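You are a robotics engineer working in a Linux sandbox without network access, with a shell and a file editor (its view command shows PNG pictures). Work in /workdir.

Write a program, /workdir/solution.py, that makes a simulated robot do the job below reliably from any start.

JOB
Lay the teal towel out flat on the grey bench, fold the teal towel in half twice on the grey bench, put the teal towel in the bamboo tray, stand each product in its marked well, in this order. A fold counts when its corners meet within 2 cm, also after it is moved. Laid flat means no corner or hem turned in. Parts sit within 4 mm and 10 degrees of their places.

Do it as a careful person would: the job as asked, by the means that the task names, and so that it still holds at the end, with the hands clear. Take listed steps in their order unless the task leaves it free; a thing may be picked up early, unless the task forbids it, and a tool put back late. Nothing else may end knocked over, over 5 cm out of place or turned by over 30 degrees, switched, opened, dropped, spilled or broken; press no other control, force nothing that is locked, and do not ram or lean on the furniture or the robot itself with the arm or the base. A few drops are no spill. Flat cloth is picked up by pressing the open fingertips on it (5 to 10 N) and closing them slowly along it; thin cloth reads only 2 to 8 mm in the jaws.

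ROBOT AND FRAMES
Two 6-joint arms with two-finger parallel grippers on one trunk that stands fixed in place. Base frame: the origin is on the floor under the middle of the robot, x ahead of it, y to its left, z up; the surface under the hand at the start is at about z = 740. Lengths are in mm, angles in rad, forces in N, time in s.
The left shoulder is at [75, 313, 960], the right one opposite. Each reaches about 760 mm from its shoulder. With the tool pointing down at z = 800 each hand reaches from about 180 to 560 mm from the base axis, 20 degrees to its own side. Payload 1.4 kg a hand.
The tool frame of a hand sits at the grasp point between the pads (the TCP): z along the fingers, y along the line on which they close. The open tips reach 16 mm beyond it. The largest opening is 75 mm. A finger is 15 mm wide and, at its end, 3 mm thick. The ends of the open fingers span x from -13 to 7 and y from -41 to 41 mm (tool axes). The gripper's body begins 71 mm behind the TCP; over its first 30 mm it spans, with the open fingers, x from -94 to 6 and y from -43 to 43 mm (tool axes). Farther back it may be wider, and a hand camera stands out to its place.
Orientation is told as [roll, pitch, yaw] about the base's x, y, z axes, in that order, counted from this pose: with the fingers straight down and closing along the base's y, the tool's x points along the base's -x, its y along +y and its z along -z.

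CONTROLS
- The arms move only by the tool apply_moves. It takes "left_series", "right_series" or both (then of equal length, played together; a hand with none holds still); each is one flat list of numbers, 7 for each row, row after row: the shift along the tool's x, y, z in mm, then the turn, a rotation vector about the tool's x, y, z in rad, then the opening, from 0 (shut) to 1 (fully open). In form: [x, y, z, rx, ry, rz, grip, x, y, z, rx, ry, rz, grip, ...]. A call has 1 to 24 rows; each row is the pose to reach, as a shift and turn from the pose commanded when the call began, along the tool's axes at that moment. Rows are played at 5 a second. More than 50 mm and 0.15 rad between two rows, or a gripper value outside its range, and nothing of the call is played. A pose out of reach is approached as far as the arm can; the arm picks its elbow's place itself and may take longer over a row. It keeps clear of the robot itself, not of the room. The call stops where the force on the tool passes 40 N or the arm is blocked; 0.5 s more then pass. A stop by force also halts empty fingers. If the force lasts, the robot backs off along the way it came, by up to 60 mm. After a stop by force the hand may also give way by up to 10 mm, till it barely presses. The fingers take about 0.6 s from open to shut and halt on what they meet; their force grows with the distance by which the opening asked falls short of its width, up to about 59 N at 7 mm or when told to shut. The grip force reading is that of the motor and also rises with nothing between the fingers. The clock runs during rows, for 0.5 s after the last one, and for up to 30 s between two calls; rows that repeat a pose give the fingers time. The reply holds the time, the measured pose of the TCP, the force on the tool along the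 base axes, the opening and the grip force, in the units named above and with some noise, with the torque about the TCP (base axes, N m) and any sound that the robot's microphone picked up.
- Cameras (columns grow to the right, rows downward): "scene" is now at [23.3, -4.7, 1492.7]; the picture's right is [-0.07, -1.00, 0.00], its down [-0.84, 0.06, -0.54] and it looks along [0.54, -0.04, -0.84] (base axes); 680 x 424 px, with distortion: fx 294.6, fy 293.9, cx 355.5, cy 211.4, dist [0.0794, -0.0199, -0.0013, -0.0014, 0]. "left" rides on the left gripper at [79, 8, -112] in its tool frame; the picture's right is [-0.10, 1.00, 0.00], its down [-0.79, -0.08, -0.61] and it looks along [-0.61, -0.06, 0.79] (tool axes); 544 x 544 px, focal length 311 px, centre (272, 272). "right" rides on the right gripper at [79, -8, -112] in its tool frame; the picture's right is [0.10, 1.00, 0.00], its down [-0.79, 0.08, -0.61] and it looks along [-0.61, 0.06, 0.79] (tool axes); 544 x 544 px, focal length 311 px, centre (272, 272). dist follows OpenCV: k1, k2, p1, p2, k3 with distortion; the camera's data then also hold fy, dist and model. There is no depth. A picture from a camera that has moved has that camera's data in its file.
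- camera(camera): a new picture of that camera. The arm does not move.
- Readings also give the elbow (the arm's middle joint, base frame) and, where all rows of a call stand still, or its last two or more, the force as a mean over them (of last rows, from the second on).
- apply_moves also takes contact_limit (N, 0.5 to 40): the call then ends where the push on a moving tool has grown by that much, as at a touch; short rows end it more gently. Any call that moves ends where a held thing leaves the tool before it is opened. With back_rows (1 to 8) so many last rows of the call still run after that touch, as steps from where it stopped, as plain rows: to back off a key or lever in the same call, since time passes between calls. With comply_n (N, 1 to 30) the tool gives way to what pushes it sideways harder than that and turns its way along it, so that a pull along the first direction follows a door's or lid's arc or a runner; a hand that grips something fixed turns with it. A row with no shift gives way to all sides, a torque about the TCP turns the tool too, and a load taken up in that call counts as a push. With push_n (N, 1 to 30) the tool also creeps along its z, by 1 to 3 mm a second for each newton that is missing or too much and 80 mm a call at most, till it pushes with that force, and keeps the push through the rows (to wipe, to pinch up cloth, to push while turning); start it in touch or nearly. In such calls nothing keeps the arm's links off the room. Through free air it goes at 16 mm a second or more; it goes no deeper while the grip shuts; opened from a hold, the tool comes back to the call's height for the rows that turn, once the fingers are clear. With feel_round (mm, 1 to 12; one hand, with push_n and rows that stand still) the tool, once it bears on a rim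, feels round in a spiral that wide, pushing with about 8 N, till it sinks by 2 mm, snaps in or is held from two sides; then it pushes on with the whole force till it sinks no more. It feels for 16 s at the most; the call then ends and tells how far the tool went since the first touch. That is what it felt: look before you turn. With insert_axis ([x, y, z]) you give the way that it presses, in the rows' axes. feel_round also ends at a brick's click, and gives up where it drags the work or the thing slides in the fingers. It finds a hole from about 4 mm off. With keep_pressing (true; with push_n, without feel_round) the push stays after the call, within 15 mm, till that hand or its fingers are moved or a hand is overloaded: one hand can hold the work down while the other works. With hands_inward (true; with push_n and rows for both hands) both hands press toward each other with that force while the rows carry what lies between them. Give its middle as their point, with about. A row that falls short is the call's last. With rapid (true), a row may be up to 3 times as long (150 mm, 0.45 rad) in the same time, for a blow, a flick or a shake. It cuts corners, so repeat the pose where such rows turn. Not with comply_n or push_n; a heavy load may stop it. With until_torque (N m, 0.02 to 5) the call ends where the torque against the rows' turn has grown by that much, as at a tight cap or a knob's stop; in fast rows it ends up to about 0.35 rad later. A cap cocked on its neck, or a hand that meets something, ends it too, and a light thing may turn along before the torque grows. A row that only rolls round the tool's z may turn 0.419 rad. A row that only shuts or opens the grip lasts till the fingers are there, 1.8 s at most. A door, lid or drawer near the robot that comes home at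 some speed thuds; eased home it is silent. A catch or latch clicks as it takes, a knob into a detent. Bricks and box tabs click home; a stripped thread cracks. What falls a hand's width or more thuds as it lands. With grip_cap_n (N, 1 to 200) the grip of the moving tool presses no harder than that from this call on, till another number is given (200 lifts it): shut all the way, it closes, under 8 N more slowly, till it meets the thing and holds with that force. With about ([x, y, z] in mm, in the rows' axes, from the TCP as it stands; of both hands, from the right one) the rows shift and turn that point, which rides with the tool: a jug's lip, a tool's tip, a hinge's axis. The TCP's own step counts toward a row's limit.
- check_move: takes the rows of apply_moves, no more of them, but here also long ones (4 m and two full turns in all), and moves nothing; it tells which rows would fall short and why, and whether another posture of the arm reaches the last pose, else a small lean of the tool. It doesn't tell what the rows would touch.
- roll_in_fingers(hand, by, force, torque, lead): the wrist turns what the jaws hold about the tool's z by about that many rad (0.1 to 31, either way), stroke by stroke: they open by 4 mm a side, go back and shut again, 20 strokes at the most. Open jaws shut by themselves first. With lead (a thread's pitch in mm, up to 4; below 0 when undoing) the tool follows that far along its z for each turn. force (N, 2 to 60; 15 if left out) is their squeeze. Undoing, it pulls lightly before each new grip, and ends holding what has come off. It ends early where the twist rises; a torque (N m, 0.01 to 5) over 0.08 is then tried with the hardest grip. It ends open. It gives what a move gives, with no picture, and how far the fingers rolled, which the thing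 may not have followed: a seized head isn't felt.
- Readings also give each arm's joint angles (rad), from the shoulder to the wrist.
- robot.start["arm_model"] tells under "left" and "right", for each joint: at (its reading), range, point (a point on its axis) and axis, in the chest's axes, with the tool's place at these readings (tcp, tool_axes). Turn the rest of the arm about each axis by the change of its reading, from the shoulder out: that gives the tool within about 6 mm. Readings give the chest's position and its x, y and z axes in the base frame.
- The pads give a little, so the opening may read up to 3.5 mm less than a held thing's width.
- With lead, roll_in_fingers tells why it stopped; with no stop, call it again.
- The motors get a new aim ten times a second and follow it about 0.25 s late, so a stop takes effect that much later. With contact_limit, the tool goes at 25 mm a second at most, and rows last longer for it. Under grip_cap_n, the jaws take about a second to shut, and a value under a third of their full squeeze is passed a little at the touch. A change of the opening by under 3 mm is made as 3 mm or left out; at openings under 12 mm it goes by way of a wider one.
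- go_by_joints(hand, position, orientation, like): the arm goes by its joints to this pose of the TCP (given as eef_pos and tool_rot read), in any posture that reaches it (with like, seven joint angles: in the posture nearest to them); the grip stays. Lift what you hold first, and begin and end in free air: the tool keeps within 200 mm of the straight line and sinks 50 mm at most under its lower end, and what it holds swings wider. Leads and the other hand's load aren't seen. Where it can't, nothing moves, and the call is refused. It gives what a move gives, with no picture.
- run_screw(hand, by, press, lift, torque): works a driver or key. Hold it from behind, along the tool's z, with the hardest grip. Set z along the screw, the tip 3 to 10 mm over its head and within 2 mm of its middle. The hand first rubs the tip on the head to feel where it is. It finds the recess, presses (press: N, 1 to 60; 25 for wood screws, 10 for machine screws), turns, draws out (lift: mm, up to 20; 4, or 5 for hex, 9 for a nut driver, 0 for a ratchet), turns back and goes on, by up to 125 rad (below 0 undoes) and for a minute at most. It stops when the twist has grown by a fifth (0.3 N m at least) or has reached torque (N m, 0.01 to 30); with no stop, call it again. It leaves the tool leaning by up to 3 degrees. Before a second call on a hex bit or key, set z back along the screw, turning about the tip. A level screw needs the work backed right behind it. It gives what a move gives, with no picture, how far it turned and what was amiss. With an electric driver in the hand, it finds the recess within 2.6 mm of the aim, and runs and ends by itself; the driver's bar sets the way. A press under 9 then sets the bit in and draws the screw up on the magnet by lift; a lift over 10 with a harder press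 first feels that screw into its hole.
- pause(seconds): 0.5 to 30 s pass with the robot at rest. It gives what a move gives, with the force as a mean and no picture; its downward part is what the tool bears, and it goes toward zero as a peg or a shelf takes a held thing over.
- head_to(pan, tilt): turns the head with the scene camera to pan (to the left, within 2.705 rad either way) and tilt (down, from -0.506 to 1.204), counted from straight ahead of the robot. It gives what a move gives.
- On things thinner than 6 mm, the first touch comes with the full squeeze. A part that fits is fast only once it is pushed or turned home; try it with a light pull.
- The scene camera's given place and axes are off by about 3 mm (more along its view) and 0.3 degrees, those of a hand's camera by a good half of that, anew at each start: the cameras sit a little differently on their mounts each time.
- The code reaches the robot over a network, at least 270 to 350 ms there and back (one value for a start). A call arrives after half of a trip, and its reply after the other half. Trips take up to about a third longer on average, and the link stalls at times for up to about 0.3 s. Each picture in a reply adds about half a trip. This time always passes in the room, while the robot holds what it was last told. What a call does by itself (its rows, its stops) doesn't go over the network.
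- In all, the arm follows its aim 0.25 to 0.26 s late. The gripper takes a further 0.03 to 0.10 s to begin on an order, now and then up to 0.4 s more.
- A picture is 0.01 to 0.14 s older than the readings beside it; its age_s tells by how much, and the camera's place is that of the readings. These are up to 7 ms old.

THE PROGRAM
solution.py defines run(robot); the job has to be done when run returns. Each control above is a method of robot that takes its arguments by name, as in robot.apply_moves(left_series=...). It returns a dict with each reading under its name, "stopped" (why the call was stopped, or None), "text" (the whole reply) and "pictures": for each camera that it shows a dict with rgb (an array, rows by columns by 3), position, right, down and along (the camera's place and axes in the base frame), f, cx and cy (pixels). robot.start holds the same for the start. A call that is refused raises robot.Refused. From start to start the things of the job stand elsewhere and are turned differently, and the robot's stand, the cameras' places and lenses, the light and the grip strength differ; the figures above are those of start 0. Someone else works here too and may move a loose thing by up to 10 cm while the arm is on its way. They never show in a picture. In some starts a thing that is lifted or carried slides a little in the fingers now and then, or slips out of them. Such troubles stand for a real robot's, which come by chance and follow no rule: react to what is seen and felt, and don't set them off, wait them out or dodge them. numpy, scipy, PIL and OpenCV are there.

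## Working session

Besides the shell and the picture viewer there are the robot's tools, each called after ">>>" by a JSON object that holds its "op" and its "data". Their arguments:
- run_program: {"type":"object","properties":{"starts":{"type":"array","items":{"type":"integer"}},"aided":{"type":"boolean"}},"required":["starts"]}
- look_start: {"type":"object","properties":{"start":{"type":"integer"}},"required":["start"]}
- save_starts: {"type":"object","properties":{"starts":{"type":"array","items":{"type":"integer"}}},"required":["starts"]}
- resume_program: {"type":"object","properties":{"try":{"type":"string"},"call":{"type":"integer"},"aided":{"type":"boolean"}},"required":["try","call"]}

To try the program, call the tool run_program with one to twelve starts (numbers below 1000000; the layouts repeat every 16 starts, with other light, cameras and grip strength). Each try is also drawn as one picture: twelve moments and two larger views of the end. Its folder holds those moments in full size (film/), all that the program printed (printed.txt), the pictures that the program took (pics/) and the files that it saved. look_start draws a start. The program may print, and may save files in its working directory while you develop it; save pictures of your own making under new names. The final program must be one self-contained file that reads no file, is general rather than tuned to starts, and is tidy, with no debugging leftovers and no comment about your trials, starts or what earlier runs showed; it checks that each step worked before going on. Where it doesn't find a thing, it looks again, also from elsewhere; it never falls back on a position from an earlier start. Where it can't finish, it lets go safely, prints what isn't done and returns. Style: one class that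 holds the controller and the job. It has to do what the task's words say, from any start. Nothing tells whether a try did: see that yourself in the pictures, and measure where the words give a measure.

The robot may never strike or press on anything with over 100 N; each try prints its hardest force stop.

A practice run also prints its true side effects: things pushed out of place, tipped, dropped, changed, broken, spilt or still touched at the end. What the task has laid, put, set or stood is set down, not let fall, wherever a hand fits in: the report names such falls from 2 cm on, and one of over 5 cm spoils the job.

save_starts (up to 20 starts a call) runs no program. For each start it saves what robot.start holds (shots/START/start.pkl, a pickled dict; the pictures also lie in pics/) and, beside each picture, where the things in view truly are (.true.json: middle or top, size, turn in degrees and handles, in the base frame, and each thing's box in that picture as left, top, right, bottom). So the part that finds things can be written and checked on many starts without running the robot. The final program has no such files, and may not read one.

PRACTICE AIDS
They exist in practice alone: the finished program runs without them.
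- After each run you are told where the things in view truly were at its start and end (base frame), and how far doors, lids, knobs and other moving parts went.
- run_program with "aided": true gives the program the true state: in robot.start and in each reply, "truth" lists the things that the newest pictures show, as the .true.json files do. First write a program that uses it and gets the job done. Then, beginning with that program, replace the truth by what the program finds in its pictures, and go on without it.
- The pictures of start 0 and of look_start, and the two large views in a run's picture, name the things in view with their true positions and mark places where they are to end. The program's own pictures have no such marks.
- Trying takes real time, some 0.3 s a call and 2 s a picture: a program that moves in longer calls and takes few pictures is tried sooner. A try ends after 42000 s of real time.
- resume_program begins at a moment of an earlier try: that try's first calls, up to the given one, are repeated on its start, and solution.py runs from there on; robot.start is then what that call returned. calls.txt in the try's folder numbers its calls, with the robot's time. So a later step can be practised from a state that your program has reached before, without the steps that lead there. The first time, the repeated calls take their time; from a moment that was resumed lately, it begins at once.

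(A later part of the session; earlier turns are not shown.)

```bash
cd /workdir; ls; ls dev tmp runs; cat dev/base.py; cat dev/kin.py; cat dev/geo.py; cat dev/mont.py
```

```text
dev
pics
runs
shots
solution.py
start0
tmp
dev:
base.py
caddy.py
geo.py
kin.py
mont.py

runs:
002_start1
003_start0
004_start0
005_start0
006_start0
007_start0
008_start0
009_start0
009_start2
009_start4
009_start9

tmp:
a.png
b.png
cal.pkl
m0.png
m1.png
t1.py
t2.py
t3.py
t4.py
import pickle, time
import numpy as np, cv2
from scipy.spatial.transform import Rotation as Rot
np.set_printoptions(suppress=True,linewidth=200)
R0=np.diag([-1.,1.,-1.])
H=('left','right')
def rot(rpy): return Rot.from_euler('xyz',rpy).as_matrix()@R0
def ori(yaw=0,tilt=0,roll=0):
    return Rot.from_euler('z',yaw,degrees=True).as_matrix()@Rot.from_euler('y',-tilt,degrees=True).as_matrix()@Rot.from_euler('x',roll,degrees=True).as_matrix()@R0
def u(a): return np.array([np.cos(np.radians(a)),np.sin(np.radians(a)),0])
class B:
    def __init__(s,robot):
        s.r=robot; s.last=robot.start; s.log=[]; s.n=0
        if 'left_eef_pos' not in s.last: s.last=robot.pause(seconds=.5)
        s.grip={h:(s.last[h+'_finger_gap']/75 if s.last[h+'_finger_force']<10 else 0) for h in H}
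        s.grip={h:min(1,g) for h,g in s.grip.items()}
        s.cmd={h:s.pose(h) for h in H}
    def pose(s,h): return np.array(s.last[h+'_eef_pos']),rot(s.last[h+'_tool_rot'])
    def call(s,name,**k):
        t=time.time()
        r=getattr(s.r,name)(**k)
        if 'left_eef_pos' in r: s.last=r
        s.log.append((name,k,r,dict(s.cmd))); 
        if name!='camera': print(len(s.log),name,'t=%.1f'%(time.time()-t),'clock',r.get('clock'),r.get('stopped') or '')
        if name=='apply_moves':
            x=[l for l in r['text'].split('\n') if not l.startswith(('left_','right_','clock','chest','head','left joints','right joints'))]
            if x: print('     >>',x)
        return r
    def path(s,step=30,turn=.12,hold=1,grip={},**k):
        T={h:k.pop(h) for h in H if h in k}
        for h in grip: T.setdefault(h,[s.cmd[h]]*max([1]+[len(v) for v in T.values()]))
        s.grip.update(grip)
        rows={h:[] for h in T}; cur=dict(s.cmd)
        for i in range(len(next(iter(T.values())))):
            n=1;D={}
            for h in T:
                p,R=T[h][i]; R=cur[h][1] if R is None else R
                d=np.array(p,float)-cur[h][0]; w=Rot.from_matrix(R@cur[h][1].T).as_rotvec(); D[h]=d,w
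                n=max(n,int(np.ceil(np.linalg.norm(d)/step)),int(np.ceil(np.linalg.norm(w)/turn)))
            for h,(d,w) in D.items():
                rows[h]+=[(cur[h][0]+d*f,Rot.from_rotvec(w*f).as_matrix()@cur[h][1]) for f in np.arange(1,n+1)/n]; cur[h]=rows[h][-1]
        for h in T: rows[h]+=[rows[h][-1]]*hold
        N=len(rows[h])
        for i in range(0,N,24):
            a={}
            for h in T:
                p0,Rm=s.cmd[h]
                a[h+'_series']=[float(v) for p,R in rows[h][i:i+24] for v in [*(Rm.T@(p-p0)),*Rot.from_matrix(Rm.T@R).as_rotvec(),s.grip[h]]]
                s.cmd[h]=rows[h][i:i+24][-1]
            r=s.call('apply_moves',**a,**k)
            bad=r['stopped'] or 'out of reach' in r['text']
            if bad: break
        for h in T:
            p,R=s.cmd[h]
            p1,R1=s.pose(h); print('   ',h,'at',p1,'err',(p1-p).round(1),np.degrees(Rot.from_matrix(R1@R.T).as_rotvec()).round(1),'F',r[h+'_contact_force'],'gap',r[h+'_finger_gap'],r[h+'_finger_force'])
            if bad: s.cmd[h]=s.pose(h)
        return r
    def move(s,**k): return s.path(**{a:([v] if a in H else v) for a,v in k.items()})
    def rel(s,h,d): return (s.cmd[h][0]+d,s.cmd[h][1])
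    def cam(s,*cs):
      msg=None
      for c in cs:
        r=s.call('camera',camera=c)
        for t in r.get('truth',[]):
            if t['name']=='teal towel':
                s.towel=np.array(t['own_corners']); msg=(len(s.log),'towel',s.towel.astype(int).tolist(),t['top_z'],t['lies_open'])
      if msg: print(*msg)
      return r
    def pinch(s,gap=38,depth=16,**k):
        "k: hand=(xy,R)"
        s.move(grip={h:gap/75 for h in k},**{h:([*p[:2],800],R) for h,(p,R) in k.items()})
        s.move(**{h:([*p[:2],772],R) for h,(p,R) in k.items()})
        s.move(step=8,hold=1,**{h:([*(2*np.array(p[:2])-s.pose(h)[0][:2]),759-depth],R) for h,(p,R) in k.items()})
        if s.pics: s.cam(*k)
        s.move(grip={h:0 for h in k},hold=2,grip_cap_n=s.cap)
        if s.cap<200: s.move(grip={h:0 for h in k},hold=0,grip_cap_n=200)
    pics=True;cap=6
    def save(s): pickle.dump((s.r.start,s.log),open('log.pkl','wb'))
import numpy as np
from scipy.spatial.transform import Rotation as Rot
R0=np.diag([-1.,1.,-1.])
def rot(rpy): return Rot.from_euler('xyz',rpy).as_matrix()@R0
def ori(yaw=0,tilt=0,roll=0):
    return Rot.from_euler('z',yaw,degrees=True).as_matrix()@Rot.from_euler('y',-tilt,degrees=True).as_matrix()@Rot.from_euler('x',roll,degrees=True).as_matrix()@R0
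def ik(h,p,R):
    "returns azimuth, shoulder, elbow, pitch, side, roll ; None if out of reach"
    b=np.array([60,300 if h=='left' else -300,960.])
    W=np.array(p)-166.5*R[:,2]-44.3*R[:,0]-b
    a=np.arctan2(W[1],W[0]); er=np.array([np.cos(a),np.sin(a),0]); et=np.array([-np.sin(a),np.cos(a),0])
    z=R[:,2]; side=np.arcsin(z@et); P=np.arctan2(z@er,z[2])%(2*np.pi)
    r=W@er-20-73.8*np.sin(P); v=W[2]-73.8*np.cos(P); d=np.hypot(r,v)
    c=(d*d-264**2-252.2**2)/(2*264*252.2)
    if abs(c)>1: return None
    e=np.arccos(c); sh=np.arctan2(r,v)-np.arctan2(252.2*np.sin(e),264+252.2*c); el=e+.2402
    x0=er*np.cos(P)-np.array([0,0,1])*np.sin(P)
    roll=np.arctan2(R[:,0]@np.cross(z,x0),R[:,0]@x0)
    return np.array([a,sh,el,P-sh-el,side,roll])
def axes(h,p,R):
    b=np.array([60,300 if h=='left' else -300,960.])
    W=np.array(p)-166.5*R[:,2]-44.3*R[:,0]; w=W-b
    a=np.arctan2(w[1],w[0]); er=np.array([np.cos(a),np.sin(a),0]); et=np.array([-np.sin(a),np.cos(a),0]); ez=np.array([0,0,1.])
    z=R[:,2]; P=np.arctan2(z@er,z[2])%(2*np.pi); dirn=er*np.sin(P)+ez*np.cos(P)
    r=w@er-20-73.8*np.sin(P); v=w[2]-73.8*np.cos(P); d=np.hypot(r,v)
    c=np.clip((d*d-264**2-252.2**2)/(2*264*252.2),-1,1)
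    e=np.arccos(c); sh=np.arctan2(r,v)-np.arctan2(252.2*np.sin(e),264+252.2*c)
    S=b+20*er
    return np.array([b,S,S+264*(er*np.sin(sh)+ez*np.cos(sh)),W-73.8*dirn,W,W]),np.array([ez,et,et,et,np.cross(dirn,et),z])
import cv2,numpy as np,json,pickle,glob
from scipy.spatial.transform import Rotation as Rot
np.set_printoptions(suppress=True,linewidth=200)
def load(f):
    c=json.load(open(f[:-4]+'.json')); c['rgb']=cv2.imread(f)[...,::-1].copy(); return c
def proj(c,P):
    P=np.asarray(P,float); d=P-c['position']; z=d@np.array(c['along']); x=d@np.array(c['right'])/z; y=d@np.array(c['down'])/z
    if 'dist' in c:
        k1,k2,p1,p2,k3=c['dist']; r=x*x+y*y; s=1+k1*r+k2*r*r+k3*r**3
        x,y=x*s+2*p1*x*y+p2*(r+2*x*x),y*s+p1*(r+2*y*y)+2*p2*x*y
    return np.stack([c['f']*x+c['cx']-.5,c.get('fy',c['f'])*y+c['cy']-.5],-1)
def top(c,x0,x1,y0,y1,z,S=2,grid=50):
    Y,X=np.meshgrid(y1-np.arange((y1-y0)*S)/S,x1-np.arange((x1-x0)*S)/S)
    o=cv2.remap(c['rgb'],proj(c,np.dstack([X,Y,X*0+z])).astype('f4'),None,cv2.INTER_CUBIC)[...,::-1].copy()
    if grid:
        for x in range(-1000,1200,grid):
            r=int((x1-x)*S); cv2.line(o,(0,r),(12,r),(0,255,255),1); cv2.putText(o,str(x),(14,r+4),0,.4,(0,255,255),1)
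            k=int((y1-x)*S); cv2.line(o,(k,0),(k,12),(0,255,255),1); cv2.putText(o,str(x),(k-10,24),0,.4,(0,255,255),1)
            for y in range(-1000,1200,grid): cv2.circle(o,(int((y1-y)*S),r),1,(0,0,255),-1)
    return o
import sys,glob,cv2,numpy as np,os
run=glob.glob(f'/workdir/runs/{sys.argv[1]}_*')[0]
fs=sorted(glob.glob(run+'/pics/*.png'))[3:]
if len(sys.argv)>2:
    sel=sys.argv[2]
    if ':' in sel:
        a,b=map(int,sel.split(':')); fs=[f for f in fs if a<=int(os.path.basename(f).split('_')[0])<=b]
    else: fs=[f for f in fs if int(os.path.basename(f).split('_')[0]) in map(int,sel.split(','))]
if len(sys.argv)>3: fs=[f for f in fs if any(k in os.path.basename(f) for k in sys.argv[3].split(','))]
S=400 if len(fs)>6 else 544
W=4 if len(fs)>6 else 3
o=[]
for f in fs:
    im=cv2.imread(f)
    if 'scene' in f: im=im[60:350,215:505]
    else: im=im[::-1,::-1]
    im=cv2.resize(im,(S,S),interpolation=cv2.INTER_CUBIC); cv2.putText(im,os.path.basename(f)[:-4],(5,20),0,.6,(0,255,255),2); o.append(im)
while len(o)%W: o.append(np.zeros_like(o[0]))
cv2.imwrite('/workdir/tmp/a.png',np.vstack([np.hstack(o[i:i+W]) for i in range(0,len(o),W)]))
```

```bash
cd /workdir; cat dev/caddy.py; cat tmp/t4.py; cat shots/0/pics/*scene*.true.json | head -c 6000
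```

```text
from geo import *
WELLS={'cleanser':(-64,37.5,17.2),'toner':(0,37.5,15.2),'serum':(64,37.5,13.2),'mask':(-64,-24.5,22.2),'cream':(0,-24.5,19.2),'eye':(64,-24.5,10.7)}
COL={'cleanser':(225,212,200),'toner':(190,85,105),'serum':(190,80,25),'mask':(70,150,90),'cream':(120,75,145),'eye':(60,90,150)}
WOOD=np.array((160,112,62.))
LAB=(25.5,6,-25.,-32.)
def lab_y(y): return 12.5 if y>0 else -56.5
def template(S):
    im=np.full((int(150*2),int(220*2),3),150,'f4'); P=lambda x,y:(int((x+110)*2),int((y+75)*2))
    cv2.rectangle(im,P(-100,-65),P(100,65),tuple(WOOD),-1)
    for n,(x,y,r) in WELLS.items():
        cv2.circle(im,P(x,y),int(r*2),tuple(WOOD*.5),-1); cv2.rectangle(im,P(x-25.5,lab_y(y)-6),P(x+25.5,lab_y(y)+6),COL[n],-1)
    return cv2.resize(im,None,fx=S/2,fy=S/2,interpolation=cv2.INTER_AREA)
def feat(im,S):
    L=np.log(im.astype('f4')+12); F=np.dstack([L.mean(2),1.5*(L[...,0]-L[...,1]),1.5*(L[...,2]-L[...,1])])
    return cv2.GaussianBlur(F,(0,0),2*S)-cv2.GaussianBlur(F,(0,0),12*S)
def coarse(c,x0,x1,y0,y1,yaws,S=.4):
    X,Y=np.meshgrid(np.arange(x0-135,x1+135,1/S),np.arange(y0-135,y1+135,1/S))
    F=feat(cv2.remap(c['rgb'],proj(c,np.dstack([X,Y,X*0+760])).astype('f4'),None,cv2.INTER_LINEAR,borderMode=cv2.BORDER_REPLICATE),S)
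    T=feat(template(S),S); n=int(270*S); best=(-1,)
    for a in yaws:
        M=cv2.getRotationMatrix2D(((T.shape[1]-1)/2,(T.shape[0]-1)/2),-a,1); M[:,2]+=[n/2-(T.shape[1]-1)/2,n/2-(T.shape[0]-1)/2]
        r=cv2.matchTemplate(F,cv2.warpAffine(T,M,(n,n)),cv2.TM_CCORR_NORMED); _,v,_,l=cv2.minMaxLoc(r)
        if v>best[0]: best=(v,x0+l[0]/S,y0+l[1]/S,a)
    return best
def edges():
    P=[];N=[];C=[];G=[]
    for i,(n,(x,y,r)) in enumerate(WELLS.items()):
        for a in np.arange(0,2*np.pi,np.pi/14): d=np.array([np.cos(a),np.sin(a),0]); P.append([x,y,0]+r*d);N.append(d);C.append([1,1,1]);G.append(i)
        k=np.log(WOOD)-np.log(COL[n])
        for s in(-1,1):
            for t in np.linspace(-22,22,8): P.append([x+t,lab_y(y)+6*s,0]);N.append([0,s,0]);C.append(k);G.append(6+i)
            for t in(-3,0,3): P.append([x+25.5*s,lab_y(y)+t,0]);N.append([s,0,0]);C.append(k);G.append(6+i)
    for s in(-1,1):
        for t in np.linspace(-95,95,24): P.append([t,65*s,0]);N.append([0,s,0]);C.append([-.3,.3,1]);G.append(12)
        for t in np.linspace(-60,60,16): P.append([100*s,t,0]);N.append([s,0,0]);C.append([-.3,.3,1]);G.append(12)
    C=np.array(C,float)
    return np.array(P,float),np.array(N,float),C/np.linalg.norm(C,axis=1)[:,None],np.array(G)
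def moved(c,d,pivot):
    R=Rot.from_rotvec(d[3:]).as_matrix(); o=dict(c); o['position']=pivot+R@(c['position']-pivot)+d[:3]
    for k in('right','down','along'): o[k]=R@c[k]
    return o
def refine(c,pose,sig=(15,.08),dbg=None,spans=(14,10,6,4,3,2,2)):
    P,N,C,G=edges(); R=Rot.from_euler('z',pose[2],degrees=True).as_matrix(); P=P@R.T+[pose[0],pose[1],760]; N=N@R.T
    C=C.copy(); C[(G==12)&(((c['position']-P)*N).sum(1)>0)]=-np.ones(3)/3**.5
    L=cv2.GaussianBlur(np.log(c['rgb'].astype('f4')+12),(0,0),.8); d=np.zeros(6); pv=np.array(c['position']); W0=np.diag(1/np.repeat(sig,3)**2)
    dark=cv2.dilate((c['rgb'].max(2)<0).astype('u1'),np.ones((5,5)))
    for span in spans:
        k=moved(c,d,pv); p=proj(k,P); t=proj(k,P+np.cross([0,0,1],N)*.1)-p; n=np.c_[t[:,1],-t[:,0]]; n/=np.linalg.norm(n,axis=1)[:,None]; n*=np.sign(((proj(k,P+N*.1)-p)*n).sum(1))[:,None]
        s=np.arange(-span-1,span+1.1,.5); q=(p[:,None]+s[:,None]*n[:,None]).astype('f4')
        v=(cv2.remap(L,q,None,cv2.INTER_LINEAR,borderMode=cv2.BORDER_REPLICATE)*C[:,None]).sum(2); g=v[:,2:]-v[:,:-2]; s=s[1:-1]
        j=np.argmax(np.minimum(g,.12)[:,1:-1]*(1-.4*(s[1:-1]/span)**2)+g[:,1:-1]*.2,1)+1; i=np.arange(len(P))
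        for _ in range(3): j=np.clip(j+(g[i,j+1]>g[i,j])*1-(g[i,j-1]>g[i,j])*1,1,len(s)-2)
        a,b,e=g[i,j-1],g[i,j],g[i,j+1]; off=s[j]+np.clip(.25*(a-e)/np.minimum(a-2*b+e,-1e-6),-.5,.5)
        ins=(p>2).all(1)&(p<np.array(c['rgb'].shape[1::-1])-3).all(1); ok=(b>.03)&ins; tgt=p+off[:,None]*n
        for it in range(4):
            f=lambda d:((proj(moved(c,d,pv),P)-tgt)*n).sum(1)
            r=f(d); J=np.array([(f(d+e)-r)/e.sum() for e in np.diag([.01]*3+[1e-4]*3)]).T
            w=ok/(1+(r/(span*.2))**2)**2/(span*.3)**2
            d=d-np.linalg.solve(J.T@(J*w[:,None])+W0,J.T@(w*r)+W0@d)
    k=moved(c,d,pv); good=ok&(abs(r)<.8)
    if dbg is not None:
        im=cv2.resize(c['rgb'][...,::-1],None,fx=2,fy=2)
        for q,o in zip(proj(k,P),good): cv2.circle(im,tuple((q*2+1).astype(int)),1,(0,255,0) if o else (0,0,255),-1)
        dbg.append(im)
    return k,d,good.sum()/max(1,ins.sum()),good.sum(),(P,N,G,good,r,n)
import sys; sys.path.insert(0,'dev')
from caddy import *; from kin import *
from scipy.optimize import least_squares
D=pickle.load(open('tmp/cal.pkl','rb'))
POSE={0:(657,210,38),2:(654,155,75),4:(647,181,169),9:(637,105,-6)}
# model residual per group
acc={}
for st in D:
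  for h,p,R,dp,w,q,n,qq,c,k,x,b in D[st]:
    if h=='left' and q>.6:
        P,N,G,good,r,nn=x; kk=moved(k,np.zeros(6),np.zeros(3))
        Pm,Nm,_,_=edges(); Rz=Rot.from_euler('z',POSE[st][2],degrees=True).as_matrix(); Pw=Pm@Rz.T+[*POSE[st][:2],760]
        sc=((proj(k,Pw+Nm@Rz.T)-proj(k,Pw))*nn).sum(1)
        for i in np.where(abs(r)<1.8)[0]: acc.setdefault(i,[]).append(-r[i]/sc[i])
m=np.array([np.median(acc.get(i,[0])) for i in range(len(Pm))])
for g in range(13):
    i=G==g
    if g<6: print(g,np.linalg.lstsq(np.c_[Nm[i,:2],np.ones(i.sum())],m[i],rcond=None)[0].round(2))
    else: print(g,[(a,np.median(m[i&(Nm[:,:2]@a>.9)]).round(2).item()) for a in [(1,0),(-1,0),(0,1),(0,-1)]])
def tw(h,p,R):
    A,Z=axes(h,p,R); return np.c_[np.cross(Z,p-A),Z].T
for st in D:
  for h in('left','right'):
    V=[v for v in D[st] if v[0]==h and v[5]>.45]
    if len(V)<3: continue
    A=[];y=[]
    for _,p,R,dp,w,*_ in V:
        J=tw(h,p,R); e=np.array([0,0,1.]); cad=np.array([*POSE[st][:2],760.])
        Cc=np.array([[1,0,0,0,0,0],[0,1,0,0,0,0],[*np.cross(e,p-cad),0,0,1]]).T
        M=np.r_[R,np.zeros((3,3))]
        Wt=np.diag([1,1,1,250,250,250])
        A.append(Wt@np.c_[J,Cc,M]); y.append(Wt@np.r_[dp,w])
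    A=np.vstack(A);y=np.concatenate(y); pr=np.diag(1/np.array([.05]*6+[.3,.3,.005]+[1.5]*3))
    x=np.linalg.lstsq(np.r_[A,pr],np.r_[y,np.zeros(12)],rcond=None)[0]; r=(y-A@x).reshape(-1,6)
    print(st,h,len(V),np.degrees(x[:6]).round(2),x[6:8].round(1),np.degrees(x[8]).round(2),x[9:].round(1),'rms',r[:,:3].std(0).round(1),np.degrees(r[:,3:].std(0)/250).round(2))
    if h=='left': print(np.c_[r[:,:3],np.degrees(r[:,3:]/250)].round(1).T)
{"time_s": 0.0, "things": [{"name": "teal towel", "centre": [404.0, 1.0, 758.0], "corners": [[280.0, -23.0, 743.0], [403.0, -98.0, 743.0], [527.0, -9.0, 743.0], [370.0, 110.0, 743.0]], "top_z": 801.0, "own_corners": [[280.0, -23.0, 743.0], [403.0, -98.0, 743.0], [526.0, -28.0, 743.0], [370.0, 110.0, 743.0]], "lies_open": 0.35, "box": [306, 206, 380, 285]}, {"name": "grey bench", "top": [600.0, -55.0, 740.0], "size": [1190.0, 850.0], "yaw": -90.0}, {"name": "facial tray", "top": [399.0, -414.0, 745.0], "size": [228.0, 228.0], "yaw": -112.0}, {"name": "facial caddy", "centre": [657.0, 210.0, 750.0], "size": [200.0, 130.0, 20.0], "yaw": 38.0, "tilt": 0, "foot_top_z": [740.0, 760.0], "box": [241, 147, 312, 207]}, {"name": "small cleanser bottle", "centre": [473.0, 266.0, 792.0], "size": [32.0, 32.0, 88.0], "yaw": -85.0, "tilt": 0, "foot_top_z": [748.0, 836.0], "box": [237, 206, 258, 230]}, {"name": "small toner bottle", "centre": [478.0, 198.0, 788.0], "size": [28.0, 28.0, 80.0], "yaw": -85.0, "tilt": 0, "foot_top_z": [748.0, 828.0], "box": [266, 205, 281, 227]}, {"name": "small serum bottle", "centre": [467.0, 334.0, 781.0], "size": [24.0, 24.0, 66.0], "yaw": -85.0, "tilt": 0, "foot_top_z": [748.0, 814.0], "box": [214, 214, 232, 232]}, {"name": "small mask jar", "centre": [410.0, 193.0, 769.0], "size": [42.0, 42.0, 42.0], "yaw": -85.0, "tilt":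 0, "foot_top_z": [748.0, 790.0], "box": [265, 230, 283, 250]}, {"name": "small cream jar", "centre": [399.0, 328.0, 768.0], "size": [36.0, 36.0, 40.0], "yaw": -85.0, "tilt": 0, "foot_top_z": [748.0, 788.0], "box": [212, 238, 232, 256]}, {"name": "small eye gel vial", "centre": [405.0, 261.0, 776.0], "size": [19.0, 19.0, 56.0], "yaw": -85.0, "tilt": 0, "foot_top_z": [748.0, 804.0], "box": [241, 235, 254, 250]}, {"name": "goods board", "centre": [439.0, 263.0, 744.0], "size": [200.0, 120.0, 8.0], "yaw": -85.0, "tilt": 0, "foot_top_z": [740.0, 748.0], "box": [212, 215, 288, 262]}, {"name": "bamboo tray", "centre": [399.0, -414.0, 751.0], "size": [240.0, 240.0, 22.0], "yaw": -112.0, "tilt": 0, "foot_top_z": [740.0, 762.0], "box": [443, 192, 542, 288]}]}
```

View /workdir/start0/pics/000_scene.png

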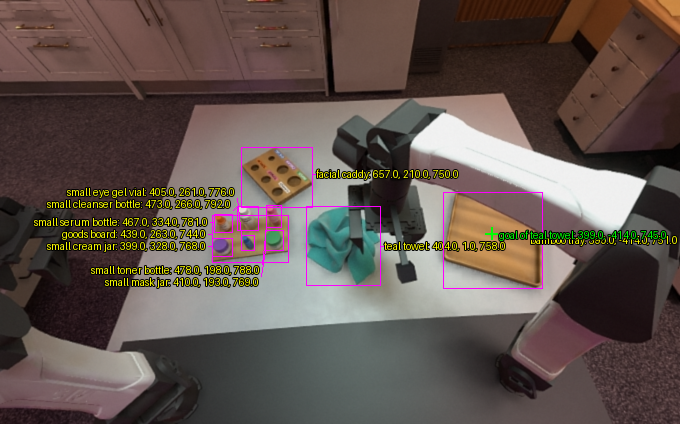

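```bash
cd /workdir; cat runs/008_start0/calls.txt; cat runs/008_start0/printed.txt; ls runs/008_start0/pics; python3 dev/mont.py 008
```

```text
1 2.3 s apply_moves
2 3.8 s apply_moves
3 5.2 s apply_moves
4 7.1 s apply_moves
5 7.4 s camera
6 10.3 s apply_moves
7 14.9 s apply_moves
8 15.3 s camera
9 18.7 s apply_moves
10 19.1 s camera
11 20.6 s apply_moves
12 22.0 s apply_moves
13 23.8 s apply_moves
14 24.2 s camera
15 30.7 s apply_moves
16 32.4 s apply_moves
17 32.8 s camera
18 33.4 s camera
19 39.1 s apply_moves
20 39.6 s camera
21 40.2 s camera
22 40.7 s camera
23 46.4 s apply_moves
24 46.7 s camera
25 47.3 s camera
26 47.8 s camera
27 49.7 s apply_moves
28 51.5 s apply_moves
29 51.9 s camera
30 52.4 s camera
31 55.9 s apply_moves
32 56.4 s camera
1 apply_moves t=1.8 clock 2.3 
    left at [299.8 330.8 933.1] err [-0.2  0.8  3.1] [ 0.2 -0.2 -0.1] F [1.2, 1.4, 2.4] gap 74.9 0.0
    right at [302.  -58.5 851.3] err [1.  1.5 1.3] [ 0.5 -0.1  0.4] F [2.7, 3.2, 1.2] gap 74.9 0.1
2 apply_moves t=1.3 clock 3.8 
    right at [299.3 -33.9 800.9] err [-1.7 -0.9  0.9] [-0.   0.3  0.2] F [-1.4, -2.3, 0.7] gap 38.1 0.2
3 apply_moves t=1.4 clock 5.2 
    right at [302.  -31.9 773.9] err [1.  1.1 1.9] [0.2 0.1 0.1] F [0.4, 0.2, 0.2] gap 38.1 0.0
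4 apply_moves t=4.2 clock 7.1 
    right at [301.5 -31.7 760.4] err [ 1.5  2.4 17.4] [ 0.3 -0.   0. ] F [-1.6, -1.7, 10.7] gap 38.1 0.8
5 towel [[280, -23, 743], [403, -98, 743], [526, -28, 743], [370, 110, 743]] 801.0 0.35
6 apply_moves t=9.8 clock 10.3 
    right at [300.7 -32.  759.9] err [ 0.7  2.1 16.9] [0.3 0.2 0.6] F [0.2, -0.7, 11.5] gap 2.8 59.1
7 apply_moves t=17.7 clock 14.9 
    right at [ 298.7 -214.2  807.8] err [-1.3  0.8 -2.2] [-0.2  0.4 -0.7] F [2.0, -0.8, 1.4] gap 2.4 59.4
8 towel [[294, -223, 784], [411, -132, 743], [538, -10, 743], [276, 62, 743]] 812.0 0.47
yaw -41.38611924799636
9 apply_moves t=10.3 clock 18.7 
    left at [294.1  45.3 821.7] err [-0.7 -0.2  1.7] [-0.2  0.3  0.3] F [-0.3, 1.2, -0.6] gap 74.9 0.1
10 towel [[294, -223, 784], [411, -132, 743], [538, -10, 743], [276, 62, 743]] 812.0 0.47
11 apply_moves t=3.9 clock 20.6 
    left at [294.4  44.4 802.5] err [-0.4 -1.1  2.5] [-0.3  0.   0.3] F [-2.0, 1.3, 0.9] gap 38.1 0.1
12 apply_moves t=4.1 clock 22.0 
    left at [294.2  45.2 773.2] err [-0.6 -0.3  1.2] [-0.3  0.1  0.3] F [-3.8, 3.3, 2.4] gap 38.1 0.2
13 apply_moves t=5.6 clock 23.8 
    left at [296.2  43.4 759.5] err [ 0.9 -2.3 16.5] [-0.5 -0.1  0.1] F [-1.5, 1.1, 10.5] gap 38.1 0.0
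14 towel [[294, -223, 784], [411, -132, 743], [538, -10, 743], [278, 62, 744]] 812.0 0.47
15 apply_moves t=26.1 clock 30.7 
    left at [298.6  40.  759.4] err [ 3.3 -5.7 16.4] [-1.  -0.6  0.1] F [-1.0, 0.9, 10.0] gap 0.0 3.0
16 apply_moves t=6.3 clock 32.4 
    left at [294.6  46.7 799.7] err [-0.7  1.  -3.3] [-0.   0.3  0.3] F [1.1, -3.1, -3.5] gap 0.0 0.1
18 towel [[294, -223, 784], [411, -132, 743], [538, 8, 743], [261, 58, 743]] 812.0 0.49
19 apply_moves t=18.4 clock 39.1 
    left at [ 516.7   85.6 1061.1] err [-3.3  0.6  1.1] [ 0.3  0.  -0.3] F [-2.2, 0.3, -1.4] gap 0.0 0.0
    right at [ 516.7 -171.  1059.6] err [-3.3 -1.  -0.4] [-0.8  0.4  0.7] F [-1.3, 0.8, -1.0] gap 2.4 59.4
22 towel [[518, -166, 1036], [512, -189, 787], [494, -5, 743], [573, -187, 818]] 1076.0 0.21
23 apply_moves t=19.7 clock 46.4 
    left at [255.5  83.9 767.2] err [ 0.5 -1.1  2.2] [-0.2  0.   0.2] F [3.4, -2.1, 0.1] gap 0.0 0.1
    right at [ 257.6 -168.1  767. ] err [2.6 1.9 2. ] [ 0.5 -0.6 -0.1] F [0.6, 0.2, 2.3] gap 2.4 59.1
26 towel [[246, -177, 742], [469, -219, 743], [500, -5, 743], [518, -204, 767]] 786.0 0.42
27 apply_moves t=4.7 clock 49.7 
    left at [255.1  84.3 766.2] err [ 0.1 -0.7  1.2] [-0.1  0.1  0.1] F [-0.7, 0.8, 1.5] gap 38.1 0.1
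    right at [ 255.4 -169.8  766.2] err [0.4 0.2 1.2] [ 0.3 -0.3 -0.2] F [0.6, 0.7, 1.0] gap 37.4 0.1
28 apply_moves t=1.9 clock 51.5 
    left at [253.9  85.1 861.8] err [-1.1  0.1 -3.2] [ 0.1  0.4 -0.1] F [-0.4, 0.8, -0.9] gap 38.1 0.1
    right at [ 254.5 -171.4  862.3] err [-0.5 -1.4 -2.7] [ 0.   0.2 -0.1] F [0.8, -0.2, -1.0] gap 37.4 0.1
30 towel [[243, -177, 743], [469, -219, 743], [501, -5, 743], [519, -204, 767]] 787.0 0.43
31 apply_moves t=3.0 clock 55.9 
    left at [250.4 401.4 949. ] err [ 0.4  1.4 -1. ] [ 0.4 -0.2  0.1] F [3.6, 0.3, 1.0] gap 38.1 0.0
    right at [ 250.1 -399.   948.2] err [ 0.1  1.  -1.8] [-0.4 -0.3 -0.1] F [-0.5, 2.2, -1.5] gap 37.4 0.1
32 towel [[243, -177, 743], [469, -219, 743], [501, -5, 743], [519, -204, 767]] 787.0 0.43
000_left.json
000_left.png
000_right.json
000_right.png
000_scene.json
000_scene.png
006_right.json
006_right.png
010_scene.json
010_scene.png
012_left.json
012_left.png
017_left.json
017_left.png
021_scene.json
021_scene.png
022_left.json
022_left.png
025_scene.json
025_scene.png
026_left.json
026_left.png
027_right.json
027_right.png
030_scene.json
030_scene.png
031_left.json
031_left.png
032_right.json
032_right.png
035_left.json
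035_left.png
037_right.json
037_right.png
039_scene.json
039_scene.png
```

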